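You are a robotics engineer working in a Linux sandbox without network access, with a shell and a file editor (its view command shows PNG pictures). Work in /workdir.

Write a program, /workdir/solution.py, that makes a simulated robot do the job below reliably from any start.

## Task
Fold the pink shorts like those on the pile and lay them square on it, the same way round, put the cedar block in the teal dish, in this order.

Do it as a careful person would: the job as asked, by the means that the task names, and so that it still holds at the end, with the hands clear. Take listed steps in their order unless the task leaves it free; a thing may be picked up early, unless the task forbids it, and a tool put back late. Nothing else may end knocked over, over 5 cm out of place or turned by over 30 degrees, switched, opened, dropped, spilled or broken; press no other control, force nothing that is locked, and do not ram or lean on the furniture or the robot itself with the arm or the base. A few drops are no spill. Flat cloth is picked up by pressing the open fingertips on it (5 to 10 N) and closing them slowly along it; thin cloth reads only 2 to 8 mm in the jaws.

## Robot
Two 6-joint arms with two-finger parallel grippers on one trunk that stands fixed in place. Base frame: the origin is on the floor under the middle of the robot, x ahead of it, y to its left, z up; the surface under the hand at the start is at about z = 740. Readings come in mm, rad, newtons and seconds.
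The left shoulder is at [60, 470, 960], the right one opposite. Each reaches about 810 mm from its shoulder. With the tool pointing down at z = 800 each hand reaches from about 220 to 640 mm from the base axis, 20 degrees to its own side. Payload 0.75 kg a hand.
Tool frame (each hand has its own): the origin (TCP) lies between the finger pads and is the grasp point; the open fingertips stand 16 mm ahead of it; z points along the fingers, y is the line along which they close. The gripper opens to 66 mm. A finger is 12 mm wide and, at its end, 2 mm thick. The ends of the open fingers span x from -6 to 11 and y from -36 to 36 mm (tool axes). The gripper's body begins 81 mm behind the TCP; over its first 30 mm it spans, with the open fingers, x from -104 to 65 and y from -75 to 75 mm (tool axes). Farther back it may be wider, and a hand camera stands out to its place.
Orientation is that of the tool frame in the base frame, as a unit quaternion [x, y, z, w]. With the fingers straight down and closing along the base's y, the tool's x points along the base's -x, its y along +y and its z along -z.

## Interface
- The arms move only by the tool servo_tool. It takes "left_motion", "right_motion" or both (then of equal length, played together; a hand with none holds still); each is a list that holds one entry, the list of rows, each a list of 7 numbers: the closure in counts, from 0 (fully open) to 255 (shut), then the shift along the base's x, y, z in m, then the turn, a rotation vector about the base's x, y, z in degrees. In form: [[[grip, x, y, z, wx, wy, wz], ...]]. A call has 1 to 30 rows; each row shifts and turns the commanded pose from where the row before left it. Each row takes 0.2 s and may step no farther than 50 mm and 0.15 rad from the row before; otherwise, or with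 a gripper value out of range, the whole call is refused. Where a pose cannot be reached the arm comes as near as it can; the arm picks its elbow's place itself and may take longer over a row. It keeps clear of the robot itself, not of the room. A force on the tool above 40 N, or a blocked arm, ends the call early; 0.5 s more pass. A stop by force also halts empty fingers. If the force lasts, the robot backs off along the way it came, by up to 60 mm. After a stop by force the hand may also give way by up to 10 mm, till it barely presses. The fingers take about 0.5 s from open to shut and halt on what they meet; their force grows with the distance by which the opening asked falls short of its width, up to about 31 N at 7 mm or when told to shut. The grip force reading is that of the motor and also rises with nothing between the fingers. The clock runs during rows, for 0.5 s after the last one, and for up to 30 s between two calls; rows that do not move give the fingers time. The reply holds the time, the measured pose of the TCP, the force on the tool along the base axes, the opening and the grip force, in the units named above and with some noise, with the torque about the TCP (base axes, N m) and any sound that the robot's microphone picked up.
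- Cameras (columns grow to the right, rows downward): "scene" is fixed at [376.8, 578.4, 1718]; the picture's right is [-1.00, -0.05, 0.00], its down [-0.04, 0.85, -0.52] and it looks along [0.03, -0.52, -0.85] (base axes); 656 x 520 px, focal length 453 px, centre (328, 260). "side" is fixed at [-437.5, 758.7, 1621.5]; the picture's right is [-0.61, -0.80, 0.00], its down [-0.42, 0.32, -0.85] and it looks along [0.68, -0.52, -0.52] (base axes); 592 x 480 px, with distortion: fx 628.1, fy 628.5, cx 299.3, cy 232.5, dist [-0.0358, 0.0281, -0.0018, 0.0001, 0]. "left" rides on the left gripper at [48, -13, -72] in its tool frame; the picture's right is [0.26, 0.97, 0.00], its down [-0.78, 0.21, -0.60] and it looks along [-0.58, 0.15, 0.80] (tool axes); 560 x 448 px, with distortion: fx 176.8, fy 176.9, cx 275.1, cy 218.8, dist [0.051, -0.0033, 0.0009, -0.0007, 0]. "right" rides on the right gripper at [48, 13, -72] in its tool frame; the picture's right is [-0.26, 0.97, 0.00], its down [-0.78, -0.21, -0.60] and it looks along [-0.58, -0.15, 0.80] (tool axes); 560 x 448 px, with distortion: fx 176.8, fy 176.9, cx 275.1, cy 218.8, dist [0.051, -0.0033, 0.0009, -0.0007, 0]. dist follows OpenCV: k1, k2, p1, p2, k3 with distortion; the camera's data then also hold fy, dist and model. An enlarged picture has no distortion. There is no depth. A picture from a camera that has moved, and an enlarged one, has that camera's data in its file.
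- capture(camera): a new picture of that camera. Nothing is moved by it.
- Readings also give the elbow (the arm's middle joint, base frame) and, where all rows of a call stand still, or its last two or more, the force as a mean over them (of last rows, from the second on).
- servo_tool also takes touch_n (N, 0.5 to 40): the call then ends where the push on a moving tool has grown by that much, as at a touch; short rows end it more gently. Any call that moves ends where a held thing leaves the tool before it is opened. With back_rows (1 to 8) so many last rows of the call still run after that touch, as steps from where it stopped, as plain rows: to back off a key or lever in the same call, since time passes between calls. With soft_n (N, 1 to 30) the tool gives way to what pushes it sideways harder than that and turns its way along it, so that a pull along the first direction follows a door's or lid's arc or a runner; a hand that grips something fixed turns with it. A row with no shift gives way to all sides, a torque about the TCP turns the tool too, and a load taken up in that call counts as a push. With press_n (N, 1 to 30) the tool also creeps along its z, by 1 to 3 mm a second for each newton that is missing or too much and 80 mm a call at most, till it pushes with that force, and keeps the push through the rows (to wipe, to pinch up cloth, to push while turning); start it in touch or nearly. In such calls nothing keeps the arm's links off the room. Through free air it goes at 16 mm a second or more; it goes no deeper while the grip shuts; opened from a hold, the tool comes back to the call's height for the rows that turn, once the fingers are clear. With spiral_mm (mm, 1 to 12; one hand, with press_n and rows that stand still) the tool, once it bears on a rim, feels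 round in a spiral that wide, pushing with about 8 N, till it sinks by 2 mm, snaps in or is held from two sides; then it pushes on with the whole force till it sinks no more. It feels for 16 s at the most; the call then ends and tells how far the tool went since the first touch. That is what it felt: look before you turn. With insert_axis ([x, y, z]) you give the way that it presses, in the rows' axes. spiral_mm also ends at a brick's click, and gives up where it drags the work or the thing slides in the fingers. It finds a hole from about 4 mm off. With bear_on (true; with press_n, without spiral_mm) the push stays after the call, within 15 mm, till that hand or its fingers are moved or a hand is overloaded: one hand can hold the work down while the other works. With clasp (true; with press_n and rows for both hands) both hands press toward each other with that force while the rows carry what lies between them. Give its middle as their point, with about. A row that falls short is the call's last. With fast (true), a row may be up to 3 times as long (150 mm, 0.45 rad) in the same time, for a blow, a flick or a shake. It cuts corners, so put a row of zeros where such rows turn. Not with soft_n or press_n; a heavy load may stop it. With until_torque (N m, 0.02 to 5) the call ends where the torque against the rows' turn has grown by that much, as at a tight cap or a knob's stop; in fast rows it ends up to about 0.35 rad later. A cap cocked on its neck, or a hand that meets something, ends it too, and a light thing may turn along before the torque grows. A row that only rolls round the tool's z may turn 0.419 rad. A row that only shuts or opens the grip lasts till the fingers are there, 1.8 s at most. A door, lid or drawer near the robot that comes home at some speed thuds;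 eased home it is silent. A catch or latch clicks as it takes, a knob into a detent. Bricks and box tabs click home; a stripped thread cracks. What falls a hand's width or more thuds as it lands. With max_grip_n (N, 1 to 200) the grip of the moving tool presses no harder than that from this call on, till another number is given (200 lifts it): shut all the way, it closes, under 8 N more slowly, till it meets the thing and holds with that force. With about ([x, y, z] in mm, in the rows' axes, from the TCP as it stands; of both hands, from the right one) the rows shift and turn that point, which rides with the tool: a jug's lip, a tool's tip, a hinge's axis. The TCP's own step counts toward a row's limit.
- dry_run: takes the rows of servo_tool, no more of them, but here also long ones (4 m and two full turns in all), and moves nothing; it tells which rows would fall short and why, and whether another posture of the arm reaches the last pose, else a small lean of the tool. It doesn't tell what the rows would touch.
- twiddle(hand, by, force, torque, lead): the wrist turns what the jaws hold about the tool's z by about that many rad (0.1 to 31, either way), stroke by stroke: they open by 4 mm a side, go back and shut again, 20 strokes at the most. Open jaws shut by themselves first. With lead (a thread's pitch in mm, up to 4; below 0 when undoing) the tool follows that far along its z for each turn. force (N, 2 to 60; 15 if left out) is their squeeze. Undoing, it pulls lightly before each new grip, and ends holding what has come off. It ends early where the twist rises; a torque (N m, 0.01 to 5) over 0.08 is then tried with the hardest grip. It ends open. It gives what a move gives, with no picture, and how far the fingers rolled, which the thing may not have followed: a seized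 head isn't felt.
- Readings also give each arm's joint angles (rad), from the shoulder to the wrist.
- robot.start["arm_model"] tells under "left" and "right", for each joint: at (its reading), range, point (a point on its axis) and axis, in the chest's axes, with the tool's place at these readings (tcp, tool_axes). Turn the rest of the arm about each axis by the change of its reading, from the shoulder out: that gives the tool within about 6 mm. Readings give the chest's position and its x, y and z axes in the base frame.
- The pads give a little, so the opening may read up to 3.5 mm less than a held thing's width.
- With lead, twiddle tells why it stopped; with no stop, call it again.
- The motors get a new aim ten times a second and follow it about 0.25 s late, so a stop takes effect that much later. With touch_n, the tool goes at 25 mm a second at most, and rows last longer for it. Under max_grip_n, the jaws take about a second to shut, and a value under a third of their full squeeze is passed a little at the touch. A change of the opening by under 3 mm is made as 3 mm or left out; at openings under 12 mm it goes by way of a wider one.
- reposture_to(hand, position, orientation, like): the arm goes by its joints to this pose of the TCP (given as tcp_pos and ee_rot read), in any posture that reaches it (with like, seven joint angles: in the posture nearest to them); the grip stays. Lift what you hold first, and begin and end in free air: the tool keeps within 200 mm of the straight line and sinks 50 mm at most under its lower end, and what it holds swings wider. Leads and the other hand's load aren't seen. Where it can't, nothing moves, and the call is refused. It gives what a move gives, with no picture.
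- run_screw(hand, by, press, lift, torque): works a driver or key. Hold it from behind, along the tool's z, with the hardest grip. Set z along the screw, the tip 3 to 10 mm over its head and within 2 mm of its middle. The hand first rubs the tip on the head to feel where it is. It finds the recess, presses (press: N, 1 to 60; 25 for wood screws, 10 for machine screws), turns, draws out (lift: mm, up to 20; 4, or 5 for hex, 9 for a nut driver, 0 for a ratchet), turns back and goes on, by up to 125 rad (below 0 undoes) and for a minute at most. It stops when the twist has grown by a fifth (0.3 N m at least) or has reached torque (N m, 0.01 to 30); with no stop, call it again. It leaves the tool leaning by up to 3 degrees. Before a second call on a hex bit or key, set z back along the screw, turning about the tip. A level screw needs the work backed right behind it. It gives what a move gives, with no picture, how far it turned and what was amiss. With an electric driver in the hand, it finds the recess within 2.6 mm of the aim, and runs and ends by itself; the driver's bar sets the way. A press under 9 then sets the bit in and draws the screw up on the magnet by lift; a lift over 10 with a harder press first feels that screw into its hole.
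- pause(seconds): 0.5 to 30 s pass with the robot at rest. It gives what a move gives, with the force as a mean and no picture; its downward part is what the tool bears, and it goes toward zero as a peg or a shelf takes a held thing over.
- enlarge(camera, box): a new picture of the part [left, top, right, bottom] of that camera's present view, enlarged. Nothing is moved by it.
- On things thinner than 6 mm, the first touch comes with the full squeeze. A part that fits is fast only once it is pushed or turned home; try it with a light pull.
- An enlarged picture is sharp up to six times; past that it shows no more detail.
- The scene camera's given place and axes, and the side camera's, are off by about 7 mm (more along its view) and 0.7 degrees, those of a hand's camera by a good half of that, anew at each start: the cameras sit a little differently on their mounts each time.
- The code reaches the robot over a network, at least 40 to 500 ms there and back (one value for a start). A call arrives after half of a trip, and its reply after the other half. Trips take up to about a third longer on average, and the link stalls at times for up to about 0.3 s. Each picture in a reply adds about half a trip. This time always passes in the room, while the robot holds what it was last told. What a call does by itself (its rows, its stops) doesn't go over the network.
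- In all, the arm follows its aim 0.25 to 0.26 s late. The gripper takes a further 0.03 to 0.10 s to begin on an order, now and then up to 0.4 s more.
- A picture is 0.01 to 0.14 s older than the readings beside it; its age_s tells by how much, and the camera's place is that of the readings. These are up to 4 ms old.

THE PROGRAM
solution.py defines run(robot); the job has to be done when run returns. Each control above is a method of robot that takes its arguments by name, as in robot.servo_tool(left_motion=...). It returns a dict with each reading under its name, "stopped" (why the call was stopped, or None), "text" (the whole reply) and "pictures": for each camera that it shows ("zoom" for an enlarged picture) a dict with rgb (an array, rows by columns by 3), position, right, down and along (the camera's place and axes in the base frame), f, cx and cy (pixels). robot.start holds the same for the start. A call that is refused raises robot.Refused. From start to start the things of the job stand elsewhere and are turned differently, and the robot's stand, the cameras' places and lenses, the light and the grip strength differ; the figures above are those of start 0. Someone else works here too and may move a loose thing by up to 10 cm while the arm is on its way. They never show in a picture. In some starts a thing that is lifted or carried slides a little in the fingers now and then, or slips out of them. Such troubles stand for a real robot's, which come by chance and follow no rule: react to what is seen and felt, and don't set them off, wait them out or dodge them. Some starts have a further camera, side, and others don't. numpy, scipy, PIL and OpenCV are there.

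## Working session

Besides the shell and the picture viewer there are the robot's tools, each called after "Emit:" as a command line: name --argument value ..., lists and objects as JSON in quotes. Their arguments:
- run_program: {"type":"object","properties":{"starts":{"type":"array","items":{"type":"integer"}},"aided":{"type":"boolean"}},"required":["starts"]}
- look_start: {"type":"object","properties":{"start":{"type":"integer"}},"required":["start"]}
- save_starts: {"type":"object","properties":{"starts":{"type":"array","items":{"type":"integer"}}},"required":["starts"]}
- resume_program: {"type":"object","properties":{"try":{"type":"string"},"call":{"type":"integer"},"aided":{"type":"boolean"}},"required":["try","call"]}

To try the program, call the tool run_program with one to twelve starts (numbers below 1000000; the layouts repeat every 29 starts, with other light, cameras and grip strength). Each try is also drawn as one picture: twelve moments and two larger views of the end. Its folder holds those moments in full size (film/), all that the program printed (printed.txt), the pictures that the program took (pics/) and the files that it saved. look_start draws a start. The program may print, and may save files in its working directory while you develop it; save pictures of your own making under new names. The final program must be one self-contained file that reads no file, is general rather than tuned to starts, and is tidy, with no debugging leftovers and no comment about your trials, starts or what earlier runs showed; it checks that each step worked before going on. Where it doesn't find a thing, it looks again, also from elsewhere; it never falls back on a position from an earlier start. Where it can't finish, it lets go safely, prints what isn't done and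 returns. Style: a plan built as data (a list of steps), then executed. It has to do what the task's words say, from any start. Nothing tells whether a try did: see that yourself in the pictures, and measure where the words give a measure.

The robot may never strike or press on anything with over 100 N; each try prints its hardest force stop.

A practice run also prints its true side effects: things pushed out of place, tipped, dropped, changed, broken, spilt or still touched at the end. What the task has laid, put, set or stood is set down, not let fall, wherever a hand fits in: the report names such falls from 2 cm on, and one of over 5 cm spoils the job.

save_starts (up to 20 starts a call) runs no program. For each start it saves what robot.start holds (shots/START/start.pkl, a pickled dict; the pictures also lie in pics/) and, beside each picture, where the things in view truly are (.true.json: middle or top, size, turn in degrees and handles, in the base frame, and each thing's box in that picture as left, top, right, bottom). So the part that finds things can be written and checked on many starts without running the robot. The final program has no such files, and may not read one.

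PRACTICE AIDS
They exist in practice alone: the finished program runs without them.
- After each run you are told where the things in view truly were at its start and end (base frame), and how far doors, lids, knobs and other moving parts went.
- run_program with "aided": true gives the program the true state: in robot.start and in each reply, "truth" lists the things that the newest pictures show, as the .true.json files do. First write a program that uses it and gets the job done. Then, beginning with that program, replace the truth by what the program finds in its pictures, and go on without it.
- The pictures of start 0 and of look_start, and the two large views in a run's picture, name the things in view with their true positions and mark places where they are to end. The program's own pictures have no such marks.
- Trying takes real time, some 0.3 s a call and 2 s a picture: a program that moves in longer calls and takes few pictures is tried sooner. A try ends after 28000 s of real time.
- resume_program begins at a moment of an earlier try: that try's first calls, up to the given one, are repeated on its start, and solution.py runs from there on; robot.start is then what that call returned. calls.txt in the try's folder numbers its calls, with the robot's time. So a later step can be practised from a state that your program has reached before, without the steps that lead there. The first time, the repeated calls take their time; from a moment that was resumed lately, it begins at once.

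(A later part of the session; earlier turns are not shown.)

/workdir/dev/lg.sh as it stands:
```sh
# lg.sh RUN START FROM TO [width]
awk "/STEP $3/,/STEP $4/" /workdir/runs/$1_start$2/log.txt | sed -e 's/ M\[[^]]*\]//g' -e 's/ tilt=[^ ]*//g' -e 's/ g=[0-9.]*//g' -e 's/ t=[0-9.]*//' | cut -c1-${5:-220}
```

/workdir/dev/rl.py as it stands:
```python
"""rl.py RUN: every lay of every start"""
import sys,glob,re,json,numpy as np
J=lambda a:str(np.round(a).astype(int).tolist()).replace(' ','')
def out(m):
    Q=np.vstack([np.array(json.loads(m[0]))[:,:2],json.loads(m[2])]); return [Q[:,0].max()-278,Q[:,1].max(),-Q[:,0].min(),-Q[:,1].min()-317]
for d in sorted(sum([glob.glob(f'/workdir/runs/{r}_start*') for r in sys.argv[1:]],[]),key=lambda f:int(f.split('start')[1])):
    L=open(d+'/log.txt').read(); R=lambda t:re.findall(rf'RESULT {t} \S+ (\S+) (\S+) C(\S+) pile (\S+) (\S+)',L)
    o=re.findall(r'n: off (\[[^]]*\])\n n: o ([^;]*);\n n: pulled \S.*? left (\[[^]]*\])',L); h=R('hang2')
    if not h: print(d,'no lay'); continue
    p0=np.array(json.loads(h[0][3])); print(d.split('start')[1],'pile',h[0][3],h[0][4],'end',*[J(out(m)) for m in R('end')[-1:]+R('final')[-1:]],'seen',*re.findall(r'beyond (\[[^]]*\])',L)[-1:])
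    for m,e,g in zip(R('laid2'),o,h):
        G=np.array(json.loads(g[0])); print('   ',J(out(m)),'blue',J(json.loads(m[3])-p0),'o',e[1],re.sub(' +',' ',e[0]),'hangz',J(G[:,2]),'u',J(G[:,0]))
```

```bash
cd /workdir; python3 dev/rl.py 039; bash dev/lg.sh 039 6 take_middle END 260 | cut -c1-300
```

```text
/workdir/runs/039_start6 no lay
9 pile [338,-218] 14.0 end [0,-5,-24,18] [0,-10,-23,15] seen [-1.  1. -9.  1.]
    [-1,-6,-53,18] blue [-1,-1] o 2 -2 -0.4 [ 4 -5 -4 -7 -2 2 -2 -4] hangz [47,63,-3,37,40] u [265,300,313,380,361]
14 pile [398,-191] 9.0 end [3,-12,-5,6] [3,-12,-5,6] seen [ 0.  0. -1. -1.]
    [0,-31,-32,15] blue [-2,0] o -1 -16 -1.1 [ 1 -6 -4 -22 -26 16 -1 -9] hangz [57,53,4,31,16] u [261,276,296,367,356]
    [3,-18,-36,5] blue [-4,-1] o 1 -5 -1.3 [ 4 -5 -4 -12 -16 -3 0 -8] hangz [55,52,3,29,20] u [264,276,312,355,352]
44 pile [386,-219] 8.0 end [13,8,-14,7] [14,-2,-14,14] seen [11. 14.  0.  2.]
    [-1,-13,-35,23] blue [-3,0] o 3 -25 0.1 [ 2 -13 -4 -16 45 6 0] hangz [57,40,2,37,34] u [287,297,321,380,393]
    [4,1,-31,12] blue [-5,-1] o 1 -13 -1.1 [ 4 -19 -4 1 31 7 -3] hangz [57,40,-2,35,38] u [268,274,317,367,374]
    [9,10,-36,5] blue [-8,-2] o 1 -6 -0.8 [ 6 -17 -4 10 21 9 -6] hangz [59,40,-6,33,34] u [267,268,319,364,382]
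55 pile [397,-200] 9.0 end [4,2,-6,-10] [4,0,-6,-9] seen [  1.  12.  -4. -19.]
    [4,-2,-35,-10] blue [-2,0] o -0 4 -1.0 [ -7 -2 -4 1 -8 -14 2 -8] hangz [67,48,22,32,9] u [277,305,292,360,334]
129 pile [367,-227] 6.0 end [-6,3,5,19] [-6,0,5,22] seen [-0.  4.  7.  6.]
    [-6,-10,-15,24] blue [-1,0] o -1 -10 -0.6 [ 0 -10 -4 -19 -11 10] hangz [79,79,14,32,28] u [295,317,309,361,344]
    [-7,3,-20,18] blue [-2,-1] o -1 -3 -1.5 [-3 -7 -4 -7] hangz [75,76,10,26,25] u [281,302,292,338,332]
200 pile [403,-201] 9.0 end [4,-17,-7,5] [2,-20,-7,8] seen [-0. -4. -2. -5.]
    [3,-17,-42,5] blue [-1,-1] o 0 0 -1.7 [ 5 -5 -4 -5 -7 -5 0 -10] hangz [52,63,15,35,26] u [284,313,290,360,344]
203 pile [360,-193] 2.0 end [1,-14,0,4] [1,-14,1,5] seen [ -2.  -0.   4. -12.]
    [0,-2,-35,-16] blue [-1,0] o 2 12 -0.3 [ 1 -1 -4 -2 1 -35 -5 -2] hangz [89,67,21,18,9] u [248,273,263,331,325]
    [0,-14,-33,3] blue [-2,0] o 1 1 -0.1 [ 0 -3 -4 -11 -8 -14 -8 -1] hangz [80,60,10,15,16] u [266,295,291,338,318]
216 pile [371,-223] 6.0 end [1,2,-11,15] [1,2,-13,17] seen [ 0. 14.  1.  9.]
    [1,1,-22,15] blue [-1,0] o -0 -6 -0.0 [ -1 -10 -4 -8 4 16 -6 0] hangz [66,61,6,22,23] u [257,273,297,351,347]
218 pile [392,-237] 7.0 end [51,-8,-26,6] [51,-7,-30,16] seen [31. 13. -5. -1.]
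    [8,-29,-31,28] blue [-16,-1] o 1 -13 -1.7 [ -1 -10 -4 -19 -17 20 1 0] hangz [50,17,7,15,28] u [254,282,313,354,368]
    [53,4,-35,-3] blue [-18,-2] o 7 16 -3.9 [-20 -22 -4 -2 22 19 39] hangz [45,-21,11,21,40] u [276,336,381,347,367]
    [51,-7,-34,6] blue [-19,-2] o 7 4 -7.8 [-20 -18 -4 -12 9 7 30 33] hangz [42,-24,-6,15,31] u [263,348,353,325,342]
223 pile [348,-229] 4.0 end [-6,-1,-3,24] [-7,-4,-2,26] seen [-2.  3.  2.  9.]
    [-7,-2,-38,23] blue [-1,0] o -1 -5 -0.4 [-3 -9 -4 -4 2 17 -8 -1] hangz [47,61,10,48,39] u [247,297,310,355,344]
229 pile [394,-191] 8.0 end [4,-10,-11,-6] [4,-10,-10,-5] seen [-1.  0. -2. -2.]
    [-1,-14,-39,-3] blue [-3,0] o -2 -5 -2.2 [ -2 -3 -4 -5 -23 0 -2 -13] hangz [65,49,27,34,-3] u [274,284,333,362,339]
    [2,-12,-41,-6] blue [-4,0] o 0 -2 -1.9 [ 0 -3 -4 -3 -19 -5 1 -9] hangz [64,48,25,34,7] u [282,292,334,362,313]
STEP take_middle W=112
22 take_middle:630 l[576,148,886] e[-6,4,-6] F[-9,6,3] w=66.0 a[-0.1,1.2,-0.2] r[300,15,869] e[1,-6,-3] F[-9,-16,0] w=66.0 a[-1.4,-0.6,0.1] 
 FIND JOINED [718.1,87.8,4.6,44.0,8.0,-0.6,-3.1]  0.81 0.69 l[-1.0,-0.8,0.2,1.9,-1.7,3.2]off[7,3,1] r[-0.3,-0.1,0.5,-8.1,-1.7,4.7]off[-10,3,0]
 slit 45.9 2.0
26 press:438 l[639,84,756] e[-4,5,-5] F[-12,10,6] w=66.0 a[0.4,1.0,-0.6] r[304,47,756] e[2,-6,2] F[1,2,2] w=66.0 a[-1.1,-0.4,-0.1] 
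27 press:442 l[651,76,753] e[4,1,15] F[-10,8,16] w=66.0 a[0.3,-1.4,-1.8] r[304,54,740] e[5,-4,10] F[-6,-15,14] w=65.6 a[-0.6,-0.7,-0.1] 
28 press:447 r[305,56,740] e[5,-2,13] F[-7,-14,16] w=66.0 a[-0.2,-0.8,-0.2] 
 SNAP pressed 30 [[228,-217,742],[198,316,742],[689,273,745],[710,-120,749]] [707,74,742] 756.0
31 pinch:461 l[655,79,753] e[8,4,15] F[1,0,11] w=4.4 a[-0.9,-1.4,-0.0] r[306,58,741] e[6,0,13] F[-4,-11,14] w=6.5 a[0.4,-1.2,-0.3] 
 SNAP shut 33 [[218,-181,753],[210,317,748],[697,242,745],[705,-111,751]] [699,71,774] 774.0
34 take_middle:645 l[645,84,757] e[-8,1,-25] F[14,-12,-9] w=4.2 a[0.6,1.6,-0.3] r[320,47,872] e[-1,-9,-23] F[6,12,-5] w=3.1 a[-3.4,0.6,-0.4] 
 n: retreat [-1 69];
 SNAP test 38 [[196,-98,754],[210,317,747],[696,241,745],[682,-107,752]] [689,74,777] 890.0
39 spread_legs:660 l[650,80,753] e[6,2,19] F[-8,5,16] w=4.2 a[-1.0,-1.3,-0.2] 
40 spread_legs:661 l[647,76,754] e[4,-3,20] F[-1,0,0] w=65.6 a[-0.8,-1.5,-1.0] 
41 spread_legs:662 l[342,418,1021] e[2,-2,1] F[9,-2,2] w=66.0 a[-0.8,0.2,-0.0] 
42 spread_legs:664 r[301,83,744] e[2,-5,2] F[-7,-16,9] w=3.1 a[-1.0,-0.8,-0.3] 
43 spread_legs:665 r[298,89,748] e[-1,2,6] F[-5,-11,8] w=65.5 a[-0.2,-1.1,-0.2] 
44 spread_legs:666 r[298,81,826] e[-1,-6,-26] F[2,4,-5] w=66.0 a[-3.0,0.4,-0.4] 
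45 slide:586 l[305,113,853] e[-7,3,1] F[-6,8,1] w=66.0 a[0.1,0.6,0.0] r[327,-103,840] e[-2,-5,-12] F[7,12,-4] w=66.0 a[-1.8,0.3,-0.1] 
46 press:438 l[311,109,759] e[-1,-1,5] F[1,-3,5] w=66.0 a[-0.6,-0.3,-0.1] r[329,-101,757] e[0,-3,3] F[0,1,4] w=66.0 a[-0.9,-0.4,0.4] 
47 press:442 l[314,106,747] e[1,-4,14] F[-3,5,22] w=65.3 a[-1.6,-0.9,-0.5] r[330,-99,742] e[2,-3,9] F[-6,-8,17] w=65.5 a[-0.4,-0.6,0.3] 
48 slide:590 l[314,105,747] e[1,-6,14] F[-4,5,20] w=66.0 a[-1.9,-1.0,-0.4] r[332,-166,741] e[-4,18,8] F[4,14,8] w=66.0 a[1.3,-1.8,1.3] 
49 slide:591 l[315,116,772] e[-8,5,-11] F[0,0,-7] w=66.0 a[0.9,0.9,0.2] r[340,-194,772] e[-5,-9,-11] F[0,0,-6] w=66.0 a[-1.9,0.3,0.2] 
50 slide:586 l[316,182,849] e[-1,-1,-3] F[7,-9,-4] w=66.0 a[-0.1,0.4,0.3] r[334,-72,850] e[-3,-6,-2] F[-7,-9,1] w=66.0 a[-1.2,-0.5,0.5] 
51 press:438 l[316,182,758] e[-1,-1,4] F[2,-2,3] w=66.0 a[-0.6,-0.3,-0.1] r[336,-69,757] e[-1,-3,3] F[0,1,4] w=66.0 a[-1.0,-0.6,0.4] 
52 press:442 l[317,181,745] e[-1,-2,12] F[-6,4,27] w=66.0 a[-0.8,-0.6,0.1] r[338,-66,742] e[0,-2,9] F[-7,-8,14] w=65.5 a[-0.5,-0.8,0.4] 
53 slide:590 l[291,206,746] e[10,-11,13] F[8,-8,16] w=65.3 a[-2.3,-2.3,-0.4] r[322,-146,741] e[2,9,8] F[6,10,9] w=66.0 a[0.6,-1.7,0.7] 
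54 slide:591 l[284,221,777] e[-7,4,-6] F[-1,1,-7] w=66.0 a[0.5,0.9,0.0] r[326,-163,772] e[-5,-9,-11] F[1,2,-7] w=66.0 a[-1.9,0.4,0.1] 
 SNAP spread 55 [[200,-249,742],[171,321,730],[657,249,745],[679,-142,749]] [669,52,745] 767.0
56 overlook:565 l[329,209,1056] e[-1,-1,-4] F[-4,4,-5] w=66.0 a[0.1,0.5,0.3] r[329,-211,1050] e[-1,-1,-10] F[2,2,-4] w=66.0 a[-1.7,0.7,0.3] 
 FIND SHORTS [663.3,62.8,6.3]  0.81 0.64 l[-0.5,1.0,-0.4,-2.1,5.0,4.6]off[3,9,3] r[-0.3,-0.3,0.9,-0.3,-4.1,3.1]off[-2,0,-1]
 n: gaps [31.  26.5];
60 slide:586 l[257,178,856] e[0,0,4] F[0,-1,4] w=66.0 a[-0.5,-0.6,-0.2] r[290,-139,855] e[0,-5,3] F[-2,-3,2] w=66.0 a[-1.2,-0.8,0.2] 
61 press:438 l[258,178,762] e[1,0,7] F[1,-2,3] w=66.0 a[-0.4,-0.5,-0.2] r[291,-137,760] e[1,-3,4] F[1,2,4] w=66.0 a[-1.0,-0.8,0.1] 
62 press:442 l[258,178,746] e[2,-1,12] F[2,1,24] w=66.0 a[-0.6,-0.6,0.5] r[292,-135,742] e[2,-4,8] F[-2,-5,13] w=65.5 a[-0.6,-0.9,0.2] 
63 press:447 l[258,178,746] e[3,-1,12] F[1,3,26] w=66.0 a[-0.8,-0.6,0.8] r[292,-135,742] e[2,-4,10] F[-4,-7,18] w=65.3 a[-0.5,-0.9,0.5] 
64 slide:590 l[266,134,746] e[6,4,13] F[-6,14,28] w=66.0 a[-0.7,-0.4,2.0] r[295,-94,741] e[10,-7,9] F[-3,-12,15] w=65.1 a[0.1,-0.9,-0.6] 
65 slide:591 l[264,134,774] e[-6,5,-9] F[-1,0,-6] w=66.0 a[0.9,0.8,-0.1] r[289,-98,768] e[-6,-11,-13] F[2,1,-6] w=66.0 a[-2.2,0.6,0.1] 
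66 take_middle:630 l[542,120,890] e[-4,2,-2] F[-7,7,1] w=66.0 a[0.1,1.1,-0.5] r[263,-13,869] e[0,-5,-3] F[-7,-14,0] w=66.0 a[-1.3,-0.8,0.2] 
 FIND JOINED [673.7,61.4,2.7,37.5,44.2,-13.5,-12.1]  0.71 0.52 l[-1.2,-0.3,-0.1,0.5,-3.4,-0.8]off[6,1,-3] r[-1.2,0.4,0.1,-0.1,-2.6,0.7]off[-2,2,-4]
 slit 27.5 -14.0
70 press:438 l[620,58,755] e[-6,2,-7] F[-10,9,7] w=66.0 a[0.2,1.0,-0.6] r[259,11,757] e[1,-3,1] F[1,1,4] w=66.0 a[-1.1,-0.7,-0.1] 
71 press:442 l[632,51,752] e[1,-3,14] F[-9,8,15] w=66.0 a[0.2,-1.3,-1.9] r[260,14,740] e[3,-4,8] F[-4,-13,17] w=66.0 a[-0.7,-0.8,-0.4] 
72 press:447 r[260,15,740] e[3,-2,13] F[-4,-12,21] w=66.0 a[-0.6,-0.8,-0.7] 
 SNAP pressed 74 [[189,-213,742],[169,276,730],[659,244,745],[676,-148,749]] [681,46,743] 763.0
75 pinch:461 l[637,55,752] e[7,1,15] F[-4,4,14] w=4.9 a[-0.8,-1.2,-0.7] r[263,19,740] e[6,1,13] F[3,3,18] w=6.1 a[0.3,-1.2,-0.5] 
 SNAP shut 77 [[190,-187,742],[178,269,747],[668,216,745],[676,-130,752]] [676,49,775] 776.0
78 take_middle:645 l[629,63,758] e[-7,3,-24] F[12,-11,-10] w=4.8 a[0.5,1.6,-0.7] r[279,10,875] e[1,-8,-20] F[1,2,-7] w=4.1 a[-2.6,0.1,-0.6] 
 n: retreat [73 78];
 SNAP test 82 [[166,-109,736],[151,163,746],[634,223,745],[653,-122,753]] [669,57,778] 916.0
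STEP halve W=614
83 halve:690 l[598,-74,957] e[-5,-4,-10] F[-9,10,4] w=4.4 a[0.7,0.5,-0.5] r[260,-200,1029] e[5,0,-9] F[9,12,0] w=3.9 a[-1.3,-0.2,-0.2] 
 SNAP hang 84 [[174,-179,835],[180,-179,777],[611,-62,789],[606,-107,782]] [637,-59,969] 1062.0
85 halve:696 l[608,-7,861] e[-24,-213,107] F[6,-5,-10] w=4.4 a[-16.6,-11.5,19.0] r[257,-90,926] e[2,-268,172] F[-6,-13,-3] w=3.9 a[-58.1,-11.8,7.5] !! left hand out of reach, approached as far as the arm can: row 5 (row 5: the arm can't take that pose from thi
86 halve:698 l[611,-4,863] e[0,-3,-3] F[6,-9,-10] w=22.4 a[-0.1,-0.2,0.3] r[257,-89,926] e[2,-3,-2] F[-4,-8,-1] w=21.9 a[-0.9,-0.6,0.3] 
87 halve:699 l[631,234,781] e[-2,-4,21] F[-14,3,4] w=22.4 a[-2.4,-0.4,0.5] r[255,214,748] e[0,-9,-8] F[-6,-15,6] w=21.9 a[-1.7,-0.2,-0.5] 
88 halve:700 l[631,221,869] e[-2,-1,-1] F[1,-1,-7] w=22.4 a[-1.9,1.2,0.6] r[256,202,840] e[1,-6,-26] F[8,18,-7] w=21.9 a[-2.3,0.2,-0.7] 
STEP see_halved W=726
89 travel:414 l[501,310,956] e[161,-110,-64] F[13,-2,-1] w=45.4 a[-18.5,-13.9,-3.9] r[302,-128,943] e[-38,292,-77] F[7,8,-1] w=45.9 a[22.6,1.6,7.6] !! left hand out of reach, approached as far as the arm can: row 8 (row 8: joint 6 at its end (1 is at the shoul
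92 travel:421 l[340,420,1027] e[0,0,7] F[10,-1,2] w=65.5 a[-1.0,-0.2,-0.3] r[340,-423,1017] e[0,-3,-3] F[-3,0,-5] w=66.0 a[-0.7,0.7,0.3] 
93 travel:414 l[216,598,924] e[1,-2,14] F[1,1,5] w=65.5 a[-1.4,-0.7,-0.4] r[212,-676,911] e[-3,4,1] F[-5,5,0] w=66.0 a[0.1,0.2,0.1] 
 FIND HALVED [643.6,78.4,-2.2,-22.6,-89.1,-12.3,-4.0]  0.53 0.53
95 travel:414 l[337,418,1027] e[-3,-2,7] F[-8,0,-5] w=65.5 a[-1.1,0.0,-0.5] r[337,-424,1017] e[-3,-4,-3] F[-7,-1,-4] w=66.0 a[-0.7,0.1,0.2] 
STEP fetch_pile W=745
 SNAP halved 96 [[159,-178,716],[183,-203,720],[565,-8,741],[627,-127,749]] [640,29,796] 796.0
97 see_pile:719 r[348,-462,1079] e[-2,-2,-1] F[-6,0,-4] w=66.0 a[-0.9,0.1,0.1] 
 FIND PILE [368.6,-459.6,8.2] err[-3.4,-1.6,1.2] 0.88 0.75 r[0.8,-2.6,-0.0,4.9,0.5,-0.9]off[3,5,-5]
 goal [392.0,-250.0,10.0]
 n: shove [ 368.6 -459.6    8.2] way [ 11.7 104.8   0.9] u -38;
100 push:740 r[355,-644,747] e[-1,-3,4] F[1,-2,4] w=0.0 a[0.8,-0.2,-0.1] 
101 push:745 r[352,-632,742] e[-3,0,0] F[4,-3,0] w=0.0 a[1.3,0.3,0.0] 
102 push:745 r[352,-577,742] e[-5,-3,-3] F[8,-5,-7] w=0.0 a[1.2,0.6,-0.3] 
103 push:745 r[358,-543,744] e[-4,-4,-3] F[9,-4,-8] w=0.0 a[1.1,0.9,0.0] 
104 push:745 r[361,-509,745] e[-4,-4,-3] F[9,-5,-9] w=0.0 a[0.9,1.0,-0.3] 
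105 push:747 r[370,-542,891] e[-2,2,-7] F[2,0,-6] w=0.0 a[1.4,1.1,0.1] 
106 see_pile:719 r[371,-358,1078] e[1,-3,-2] F[-8,-3,-5] w=66.0 a[-1.0,0.2,0.3] 
 FIND PILE [380.1,-357.8,7.7] err[-2.9,-0.8,1.7] 0.91 0.78 r[0.6,-1.3,0.3,1.4,0.0,1.9]off[0,4,-3]
 n: shove [ 380.1 -357.8    7.7] way [ 11.9 107.8   2.3] u -33;
109 push:740 r[373,-543,747] e[2,-3,4] F[1,-2,5] w=0.0 a[0.8,-0.3,-0.2] 
110 push:745 r[369,-532,744] e[0,-2,2] F[3,-1,2] w=0.0 a[0.7,0.0,0.2] 
111 push:745 r[370,-477,741] e[-3,-6,-3] F[8,-3,-8] w=0.0 a[0.8,0.6,-0.6] 
112 push:745 r[373,-442,743] e[-6,-7,-4] F[-2,-3,-7] w=0.0 a[0.6,1.0,-0.6] 
113 push:745 r[381,-409,747] e[-4,-9,-2] F[-3,-4,-4] w=0.0 a[0.2,0.7,-0.8] 
114 push:747 r[390,-442,892] e[-2,-3,-7] F[3,0,-6] w=0.0 a[0.5,1.3,0.0] 
115 see_pile:719 r[382,-254,1080] e[0,-4,0] F[-8,-5,-5] w=66.0 a[-1.2,0.2,0.4] 
 FIND PILE [378.3,-256.5,11.7] err[-3.7,-1.5,1.7] 0.86 0.74 r[0.2,-0.6,0.7,0.1,-0.1,-2.0]off[-1,4,-7]
STEP see_cross_line W=824
118 travel:414 l[339,417,1029] e[-1,-3,9] F[-2,1,0] w=65.5 a[-1.1,-0.1,-0.6] r[342,-420,1019] e[2,0,-1] F[9,3,3] w=66.0 a[-1.1,0.8,-0.0] 
119 travel:414 l[214,597,923] e[-1,-3,13] F[0,1,5] w=65.5 a[-1.4,-0.8,-0.4] r[214,-679,910] e[-1,1,0] F[-4,6,-1] w=66.0 a[-0.3,0.2,0.0] 
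 FIND HALVED [650.3,82.2,-0.9,-17.0,-28.0,-11.0,-17.3]  0.35 0.38
121 travel:414 l[336,418,1025] e[-4,-2,5] F[-5,2,-6] w=65.5 a[-1.1,0.0,-0.6] r[338,-422,1019] e[-2,-2,-1] F[-6,-1,-4] w=66.0 a[-0.6,0.3,0.2] 
122 overlook:565 l[327,211,1066] e[-3,1,6] F[-6,7,-6] w=65.5 a[-0.8,0.1,-0.8] r[330,-214,1058] e[0,-4,-2] F[-5,-6,-5] w=66.0 a[-1.3,0.1,0.4] 
 FIND HALVED [673.6,69.5,-19.3,-12.6,-13.7,-28.1,9.9]  0.31 0.29 l[-0.2,-0.0,-0.0,0.0,-0.1,0.2]off[5,4,-2] r[0.1,-0.1,0.1,0.3,0.4,0.1]off[-1,5,-4]
126 travel:414 l[340,420,1028] e[0,0,8] F[10,-1,4] w=65.5 a[-0.9,0.3,-0.4] r[342,-423,1020] e[2,-3,0] F[10,1,2] w=66.0 a[-1.0,0.9,-0.0] 
127 travel:414 l[215,599,926] e[0,-1,16] F[1,1,5] w=65.5 a[-1.4,-0.7,-0.4] r[217,-679,913] e[2,1,3] F[-3,3,0] w=66.0 a[-0.1,0.3,0.0] 
 FIND HALVED [649.3,82.4,-0.8,-17.2,-28.1,-10.5,-18.0]  0.35 0.38
129 travel:414 l[334,420,1027] e[-6,0,7] F[-7,2,-5] w=65.5 a[-1.1,0.0,-0.5] r[340,-425,1018] e[0,-5,-2] F[-7,-1,-3] w=66.0 a[-0.6,0.2,0.2] 
130 overlook:565 l[327,211,1068] e[-3,1,8] F[-6,7,-6] w=65.5 a[-0.9,0.1,-0.6] r[331,-216,1061] e[1,-6,1] F[-6,-6,-4] w=66.0 a[-1.2,0.1,0.4] 
 FIND HALVED [674.8,69.6,-19.4,-12.0,-13.0,-28.5,8.5]  0.31 0.28 l[-0.3,-0.0,-0.0,-0.0,-0.4,0.4]off[5,4,-1] r[0.2,-0.2,0.0,0.4,0.4,0.2]off[-1,5,-4]
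134 travel:414 l[341,418,1029] e[1,-2,9] F[10,-1,4] w=65.5 a[-0.9,0.5,-0.4] r[344,-424,1017] e[4,-4,-3] F[10,2,2] w=66.0 a[-1.0,0.9,-0.1] 
135 travel:414 l[216,596,921] e[1,-4,11] F[-1,1,4] w=65.5 a[-1.5,-0.8,-0.5] r[215,-679,912] e[0,1,2] F[-5,5,0] w=66.0 a[0.0,0.3,0.1] 
 FIND HALVED [650.2,82.5,-0.7,-17.2,-27.4,-11.3,-17.1]  0.35 0.38
137 travel:414 l[335,417,1028] e[-5,-3,8] F[-7,1,-5] w=65.5 a[-1.1,0.0,-0.5] r[341,-425,1021] e[1,-5,1] F[-6,-2,-4] w=66.0 a[-0.6,0.3,0.2] 
138 overlook:565 l[328,211,1065] e[-2,1,5] F[-8,6,-7] w=65.5 a[-0.8,-0.0,-0.8] r[332,-216,1057] e[2,-6,-3] F[-7,-6,-5] w=66.0 a[-1.3,0.2,0.5] 
 FIND HALVED [676.4,68.3,-19.8,-10.9,-13.2,-25.5,4.7]  0.31 0.28 l[-0.4,-0.1,-0.0,0.2,-0.4,0.5]off[5,4,-1] r[0.2,-0.2,0.0,0.3,0.4,0.2]off[-1,5,-4]
PRINT Stopped: three tries did not do it. Not done: find the cross line of the shorts; measure the pile; take the shorts by their cross line; fold the shorts across; lay the shorts square on the pile; let go of the shorts; check the folded shorts; slide the pi
 SNAP failed 143 [[152,-129,724],[183,-150,724],[566,-6,741],[605,-123,750]] [644,63,762] 784.0
144 clear_hands:1090 l[329,211,1066] e[-1,1,6] F[-6,6,-6] w=65.5 a[-0.9,-0.0,-0.6] r[332,-215,1058] e[2,-5,-2] F[-6,-6,-4] w=66.0 a[-1.2,0.1,0.4] 
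145 travel:414 l[342,417,1028] e[2,-3,8] F[10,-1,4] w=65.5 a[-0.9,0.5,-0.3] r[344,-421,1021] e[4,-1,1] F[9,2,4] w=66.0 a[-1.0,0.9,-0.0] 
```

View /workdir/runs/039_start6/film.png

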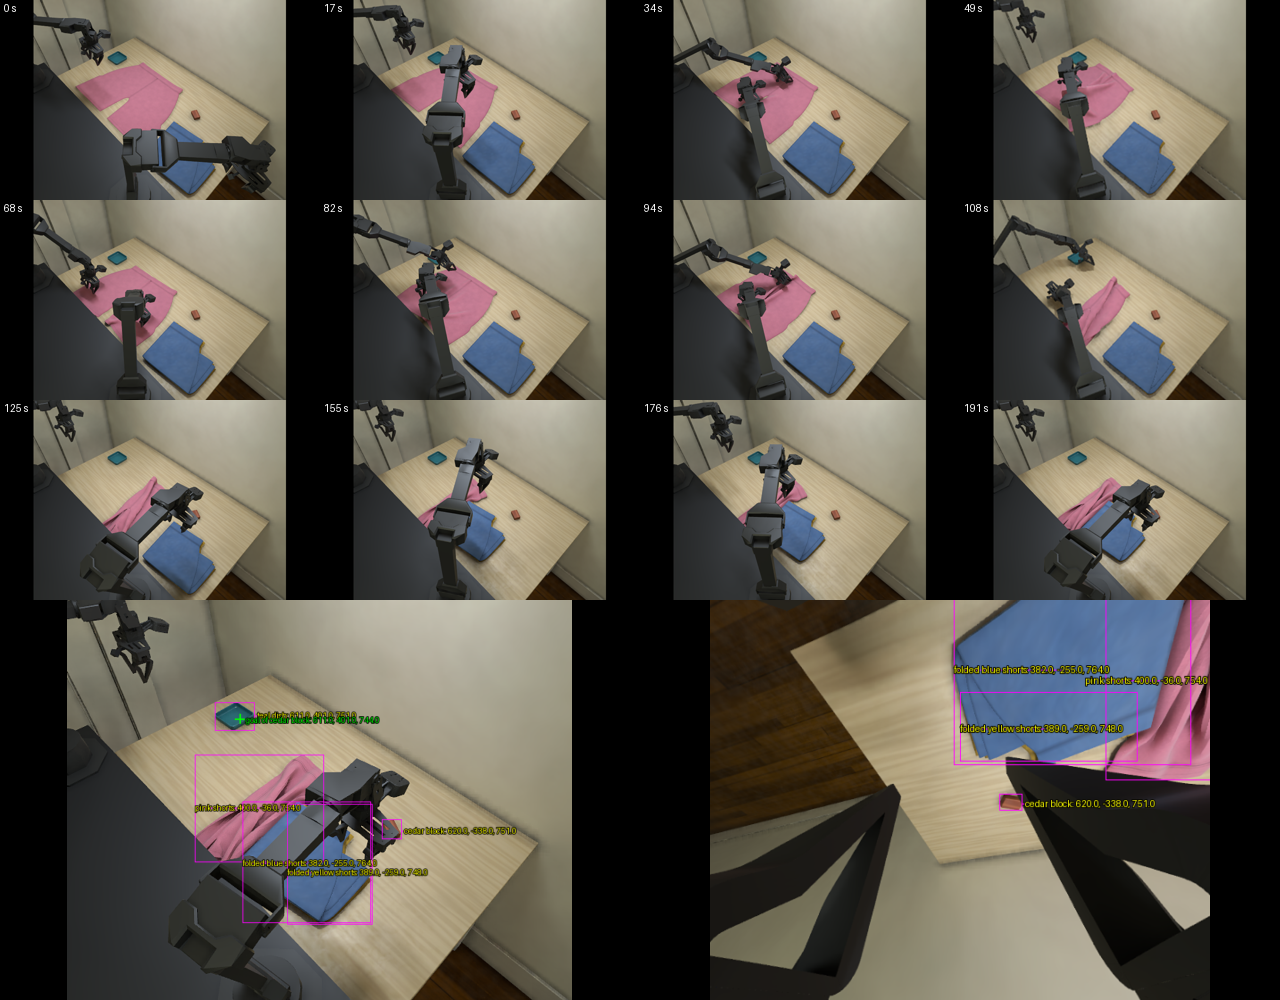

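```bash
cd /workdir; grep -E "^(85|89) " runs/039_start6/log.txt; grep -c . runs/039_start6/log.txt; grep -h '!!' runs/03[789]_start*/log.txt | awk '{print $2}' | sort | uniq -c | sort -rn; for f in runs/039_start*/log.txt; do echo $f; grep '!!' $f | sed 's/.*\(^[0-9]* [a-z_]*:[0-9]*\).*!!/\1/' | cut -c1-260; done
```

```text
85 halve:696 t=102.7 l[608,-7,861] e[-24,-213,107] F[6,-5,-10] w=4.4 g=26.8 M[-0.15,-0.07,-0.24] a[-16.6,-11.5,19.0] tilt=-39.3 r[257,-90,926] e[2,-268,172] F[-6,-13,-3] w=3.9 g=26.9 M[0.38,-0.01,0.04] a[-58.1,-11.8,7.5] tilt=-19.9 !! left hand out of reach, approached as far as the arm can: row 5 (row 5: the arm can't take that pose from this posture; short by 20.0 mm and 0.087 rad)
89 travel:414 t=111.8 l[501,310,956] e[161,-110,-64] F[13,-2,-1] w=45.4 g=0.1 M[-0.08,-0.27,0.0] a[-18.5,-13.9,-3.9] tilt=-16.6 r[302,-128,943] e[-38,292,-77] F[7,8,-1] w=45.9 g=0.1 M[0.22,-0.15,-0.07] a[22.6,1.6,7.6] tilt=22.9 !! left hand out of reach, approached as far as the arm can: row 8 (row 8: joint 6 at its end (1 is at the shoulder); short by 25.0 mm and 0.052 rad)
131
     38 look_for:943
     33 take_block:1000
     32 hover:976
     28 lay_on_pile:897
     23 take_block:998
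     15 take_block:1008
     14 lay_on_pile:888
     10 let_go:916
      9 let_go:940
      5 pinch:450
      5 lay_on_pile:921
      4 pinch:449
      4 lay_on_pile:887
      4 deliver_block:1032
      3 take_back:905
      3 lay_on_pile:885
      3 hover:948
      2 travel:414
      2 push:731
      2 press:442
      2 let_go:917
      2 let_go:915
      2 let_go:913
      1 take_back:929
      1 see_packet:923
      1 push:736
      1 press:447
      1 pinch:458
      1 halve:696
      1 deliver_block:1065
      1 clear_hands:1067
runs/039_start129/log.txt
153 let_go:940 left hand out of reach, approached as far as the arm can: row 4 (row 4: the arm would meet the robot's body; short by 12.0 mm and 0.0 rad)
154 let_go:940 left hand out of reach, approached as far as the arm can: row 1 (row 1: the arm would meet the robot's body; short by 14.0 mm and 0.0 rad)
runs/039_start14/log.txt
runs/039_start200/log.txt
runs/039_start203/log.txt
143 let_go:940 right hand out of reach, approached as far as the arm can: row 4 (row 4: the arm would meet the robot's body; short by 12.0 mm and 0.0 rad)
144 let_go:940 left hand out of reach, approached as far as the arm can: row 1 (row 1: the arm would meet the robot's body; short by 9.0 mm and 0.0 rad) | right hand out of reach, approached as far as the arm can: row 1 (row 1: the arm would meet the robot's b
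runs/039_start216/log.txt
112 let_go:940 left hand out of reach, approached as far as the arm can: row 5 (row 5: the arm would meet the robot's body; short by 10.0 mm and 0.0 rad)
runs/039_start218/log.txt
110 take_back:929 stopped in row 16 (left hand): the force on the tool passed its limit at 40 N (t
142 let_go:940 left hand out of reach, approached as far as the arm can: row 5 (row 5: the arm would meet the robot's body; short by 13.0 mm and 0.017 rad)
runs/039_start223/log.txt
129 let_go:940 left hand out of reach, approached as far as the arm can: row 4 (row 4: the arm would meet the robot's body; short by 12.0 mm and 0.0 rad) | right hand out of reach, approached as far as the arm can: row 4 (row 4: the arm would meet the robot's 
170 deliver_block:1065 stopped in row 2 (right hand): the held thing left the tool; the commanded pose 
runs/039_start229/log.txt
runs/039_start44/log.txt
74 press:442 left hand out of reach, approached as far as the arm can: row 2 (row 2: joint 2 at its end (1 is at the shoulder); short by 10.0 mm and 0.0 rad)
75 press:442 left hand out of reach, approached as far as the arm can: row 1 (row 1: joint 2 at its end (1 is at the shoulder); short by 13.0 mm and 0.0 rad)
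77 press:447 left hand out of reach, approached as far as the arm can: row 1 (row 1: joint 2 at its end (1 is at the shoulder); short by 5.0 mm and 0.0 rad)
135 pinch:458 stopped in row 2 (right hand): the held thing left the tool; the commanded pose 
265 travel:414 left hand out of reach, approached as far as the arm can: row 1 (row 1: the arm can't take that pose from this posture; short by 13.0 mm and 0.087 rad)
runs/039_start55/log.txt
runs/039_start6/log.txt
85 halve:696 left hand out of reach, approached as far as the arm can: row 5 (row 5: the arm can't take that pose from this posture; short by 20.0 mm and 0.087 rad)
89 travel:414 left hand out of reach, approached as far as the arm can: row 8 (row 8: joint 6 at its end (1 is at the shoulder); short by 25.0 mm and 0.052 rad)
runs/039_start9/log.txt
119 lay_on_pile:921 left hand out of reach, approached as far as the arm can: row 1 (row 1: the arm would meet the robot's body; short by 5.0 mm and 0.0 rad)
120 lay_on_pile:921 left hand out of reach, approached as far as the arm can: row 1 (row 1: the arm would meet the robot's body; short by 11.0 mm and 0.0 rad)
123 lay_on_pile:921 left hand out of reach, approached as far as the arm can: row 1 (row 1: the arm would meet the robot's body; short by 8.0 mm and 0.0 rad)
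124 lay_on_pile:921 left hand out of reach, approached as far as the arm can: row 1 (row 1: the arm would meet the robot's body; short by 8.0 mm and 0.0 rad)
125 lay_on_pile:921 left hand out of reach, approached as far as the arm can: row 1 (row 1: the arm would meet the robot's body; short by 8.0 mm and 0.0 rad)
131 let_go:940 left hand out of reach, approached as far as the arm can: row 4 (row 4: the arm would meet the robot's body; short by 12.0 mm and 0.0 rad)
132 let_go:940 left hand out of reach, approached as far as the arm can: row 1 (row 1: the arm would meet the robot's body; short by 13.0 mm and 0.0 rad)
```

```bash
cd /workdir; python3 dev/mv.py pack 4 400 039 end
```

```text
(no output)
```

View /workdir/dev/v.png

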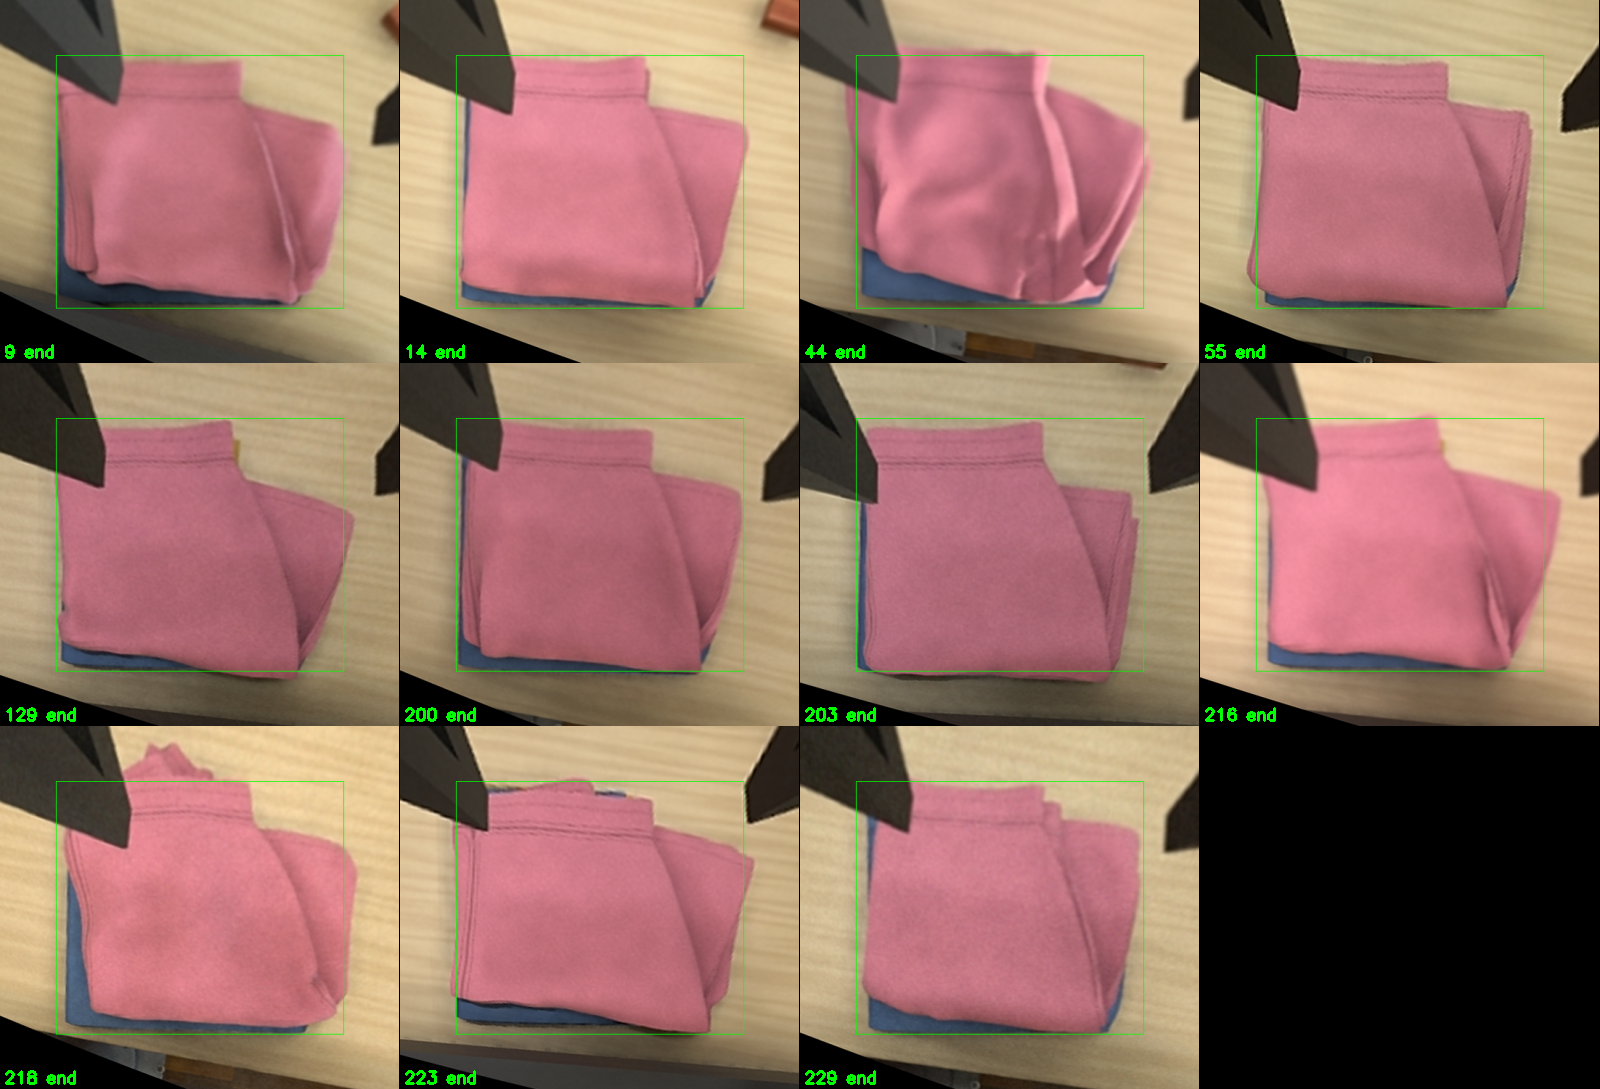

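```bash
cd /workdir/dev; cat wd.py; bash lg.sh 039 223 see_cross_line let_go 260 | cut -c1-280
```

```text
import sys,glob,re,json,numpy as np
sys.path.insert(0,'/workdir/dev'); import sol
A=[];N=[]
for d in sorted(sum([glob.glob(f'/workdir/runs/{r}_start*') for r in sys.argv[1:]],[])):
    L=open(d+'/log.txt').read()
    if 'SNAP laid2' not in L or 'loosen:' in L: continue
    T=L[L.index('STEP take_across'):]; S=lambda t:np.array((lambda m:json.loads(m[1])+[json.loads(m[2])])(re.search(rf'SNAP {t} \d+ (\S+) (\S+)',T)),float)
    tip=lambda h,t:np.array(json.loads(re.findall(rf' {h}(\[\S+\]) e',T[:T.index('SNAP '+t)])[-1]),float)
    pose=json.loads(re.findall(r'FIND HALVED (\S+)',L)[-1]); F=sol.Frame(*pose[:3]); P,Q,H=S('pressed'),S('shut'),S('hang2'); p,q=F.local(P),F.local(Q)
    l,r=F.local(tip('l','shut')),F.local(tip('r','shut'))
    m=re.findall(r'RESULT end \S+ (\S+) (\S+) C(\S+) pile',L)[-1]; E=np.vstack([np.array(json.loads(m[0]))[:,:2],json.loads(m[2])]); seen=np.array(re.search(r'beyond \[([^]]*)\]',L)[1].split(),float)
    w=re.findall(r' w=(\S+)',re.findall(r'take_across:.*',T)[0])
    A.append([np.ptp(E[:,1])-317,seen[1]+seen[3],np.ptp(E[:,0])-278,seen[0]+seen[2],p[4,0]-l[0],p[2:4,0].mean()-r[0],r[0]-p[:2,0].mean(),l[0]-r[0],p[4,0]-q[4,0],(p-q)[2:4,0].mean(),(q-p)[:2,0].mean(),np.linalg.norm(H[4]-tip('l','hang2')),p[4,1]-l[1],l[1]-r[1],p[4,1]-p[:2,1].min(),pose[3],pose[4],p[4,0],*map(float,w)]); N.append(d.split('/')[-1].replace('_start','/'))
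A=np.array(A); np.save('/workdir/dev/wd.npy',A); names='W Wseen Len Lseen Sl Wr rH lr gS gW gH hangS Sv lrv wid b0 b1 Su wl wr'.split(); print(' '*8,*[f'{n:>5}' for n in names])
for i in np.argsort(A[:,0]): print(f'{N[i]:8}',*[f'{x:5.0f}' for x in A[i]])
print('sd      ',*[f'{x:5.1f}' for x in A.std(0)]); print('corr    ',*[f'{x:5.2f}' for x in np.corrcoef(A.T)[0]])
STEP see_cross_line W=447
82 travel:414 l[339,418,1028] e[-1,-2,8] F[-1,0,1] w=66.1 a[-0.7,0.1,-0.3] r[344,-419,1023] e[4,1,3] F[9,2,3] w=66.1 a[-0.5,-0.3,-0.0] 
83 travel:414 l[215,598,918] e[0,-2,8] F[1,0,4] w=66.1 a[-0.9,-0.3,-0.2] r[213,-678,911] e[-2,2,1] F[-3,5,-1] w=66.1 a[0.8,-0.7,0.1] 
 FIND HALVED [684.3,226.8,-2.9,18.9,-11.9,-14.8,-28.9]  0.88 0.84
86 travel:414 l[335,420,1024] e[-5,0,4] F[-6,1,-4] w=66.1 a[-0.8,0.1,-0.2] r[338,-420,1019] e[-2,0,-1] F[-6,0,-4] w=66.1 a[-0.0,-0.6,0.0] 
STEP measure_pile W=457
87 measure_pile:810 l[338,-28,932] e[0,7,2] F[-7,12,0] w=66.1 a[0.5,1.3,-0.5] r[355,-289,931] e[-1,-5,1] F[-7,-4,0] w=66.1 a[0.8,0.9,-0.3] 
 FIND PILE [349.7,-226.9,4.1] err[1.7,2.1,0.1] 0.85 0.95 l[1.4,-2.0,1.8,5.8,6.1,6.4]off[4,9,8] r[0.3,-1.2,-2.1,3.9,-0.5,1.1]off[0,-1,7]
STEP take_across W=467
92 press:438 l[428,173,767] e[0,2,7] F[2,-1,4] w=66.1 a[0.1,1.1,-0.9] r[412,-9,755] e[-2,-9,0] F[-10,-13,4] w=66.1 a[0.1,0.8,0.2] 
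93 press:442 l[426,172,743] e[-1,2,5] F[-1,1,5] w=66.1 a[0.1,1.3,-0.7] r[418,4,742] e[3,-4,9] F[-10,-15,12] w=65.7 a[1.0,0.1,-0.3] 
94 press:447 l[426,171,739] e[-1,1,7] F[-3,2,9] w=66.1 a[-0.2,1.3,-0.4] r[419,4,742] e[4,-3,11] F[-10,-14,13] w=65.7 a[1.1,0.0,-0.3] 
95 press:447 l[427,169,738] e[0,-1,13] F[-7,6,18] w=66.1 a[-0.7,1.4,0.1] 
 SNAP pressed 97 [[210,-72,752],[217,-62,742],[679,85,741],[656,17,751]] [668,212,752] 772.0
98 pinch:457 l[427,167,738] e[0,-3,13] F[-6,4,16] w=34.4 a[-1.2,1.2,0.0] r[421,6,742] e[6,-2,11] F[4,5,12] w=35.1 a[1.7,-0.2,-0.2] 
99 pinch:458 l[422,173,756] e[-5,3,-9] F[7,-3,-9] w=37.1 a[0.7,2.5,-0.5] r[415,-1,753] e[-1,-9,-18] F[13,19,-8] w=34.6 a[-0.4,1.3,-0.1] 
100 pinch:459 l[421,173,757] e[-6,3,-8] F[11,-4,-8] w=66.1 a[0.6,2.4,-0.6] r[413,-2,753] e[-2,-9,-17] F[-2,-3,-4] w=65.5 a[-0.6,1.6,-0.2] 
101 pinch:460 l[425,169,738] e[-1,-1,13] F[-8,5,20] w=66.1 a[-1.0,1.6,0.2] r[418,6,742] e[3,-2,11] F[-2,-4,14] w=65.3 a[1.4,0.2,-0.4] 
102 pinch:461 l[431,168,739] e[4,-3,14] F[3,-1,11] w=7.0 a[-1.3,0.4,0.1] r[420,8,742] e[5,0,11] F[9,11,13] w=7.4 a[1.7,-0.4,-0.2] 
 SNAP shut 104 [[226,-66,753],[237,-56,741],[658,84,741],[627,15,753]] [641,210,755] 787.0
105 take_across:839 l[422,169,777] e[-5,3,-8] F[6,-3,-8] w=6.8 a[0.6,2.5,-0.2] r[409,5,769] e[-6,-5,-16] F[11,16,-6] w=6.8 a[-0.3,1.6,0.4] 
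 SNAP test2 107 [[222,-66,753],[233,-56,741],[640,90,741],[611,22,753]] [619,216,755] 820.0
STEP raise_across W=589
108 raise_across:855 l[427,166,1032] e[0,0,-14] F[2,-1,-8] w=6.8 a[1.5,3.1,-0.6] r[417,11,1022] e[2,1,-24] F[2,3,-7] w=6.8 a[-1.4,2.1,1.0] 
STEP lay_on_pile W=618
109 lay_on_pile:908 l[485,-144,1010] e[-4,-4,-7] F[-7,12,-1] w=6.7 a[1.1,1.9,-0.9] r[513,-292,1017] e[-3,4,0] F[-5,0,1] w=6.8 a[0.5,1.3,1.7] 
 SNAP hang2 111 [[464,-342,819],[517,-374,833],[518,-208,782],[567,-270,820]] [544,-89,811] 1039.0
 RESULT hang2 HR,HL,WL,WR,S [[247,-279,47],[297,-315,61],[310,-149,10],[355,-215,48],[344,-33,39]] 267.0 C[[346,-8],[281,-13],[247,-279],[322,-298]] pile [348,-229] 4.0
112 lay_on_pile:910 l[270,-153,799] e[7,3,5] F[2,-3,4] w=6.8 a[0.2,0.3,-0.7] r[294,-313,802] e[4,-1,8] F[2,2,2] w=6.8 a[1.3,-0.0,0.7] 
 n: off [17 30 -4  2 15 -1 16 18]
 n: o 27 0 5.4;
117 lay_on_pile:921 l[261,-154,796] e[12,3,2] F[3,-7,4] w=6.8 a[0.4,0.3,-0.5] r[277,-314,798] e[1,-2,4] F[6,6,-4] w=6.8 a[0.9,0.9,0.2] 
 n: off [ 8 13 -4 -1 13  7  6 10]
 n: o 15 -1 3.0;
120 lay_on_pile:921 l[255,-154,793] e[16,4,-1] F[7,-16,0] w=7.2 a[0.3,0.2,-0.3] r[264,-314,799] e[1,-1,5] F[6,6,-5] w=6.8 a[1.1,0.8,0.4] 
 n: off [ 2 -1 -4 -2  7 14  0  6]
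 n: o 6 -4 1.5;
123 lay_on_pile:921 l[250,-155,793] e[15,4,-1] F[7,-15,1] w=7.2 a[0.3,0.1,-0.4] r[256,-315,800] e[1,-1,6] F[7,7,-4] w=6.8 a[1.1,0.8,0.4] 
 n: off [-3 -9 -4 -4  2 17 -8 -1]
 n: o -1 -5 -0.4;
 n: pulled [17.  8.] left [-1. -7.] aside -5;
 SNAP laid2 126 [[419,-391,742],[413,-406,775],[478,-216,772],[460,-282,790]] [456,-90,785] 836.0
 RESULT laid2 HR,HL,WL,WR,S [[200,-325,-30],[192,-340,3],[271,-155,0],[248,-219,18],[257,-27,13]] 64.0 C[[53,-17],[38,-304],[204,-333],[256,-2]] pile [347,-229] 4.0
STEP let_go W=813
```

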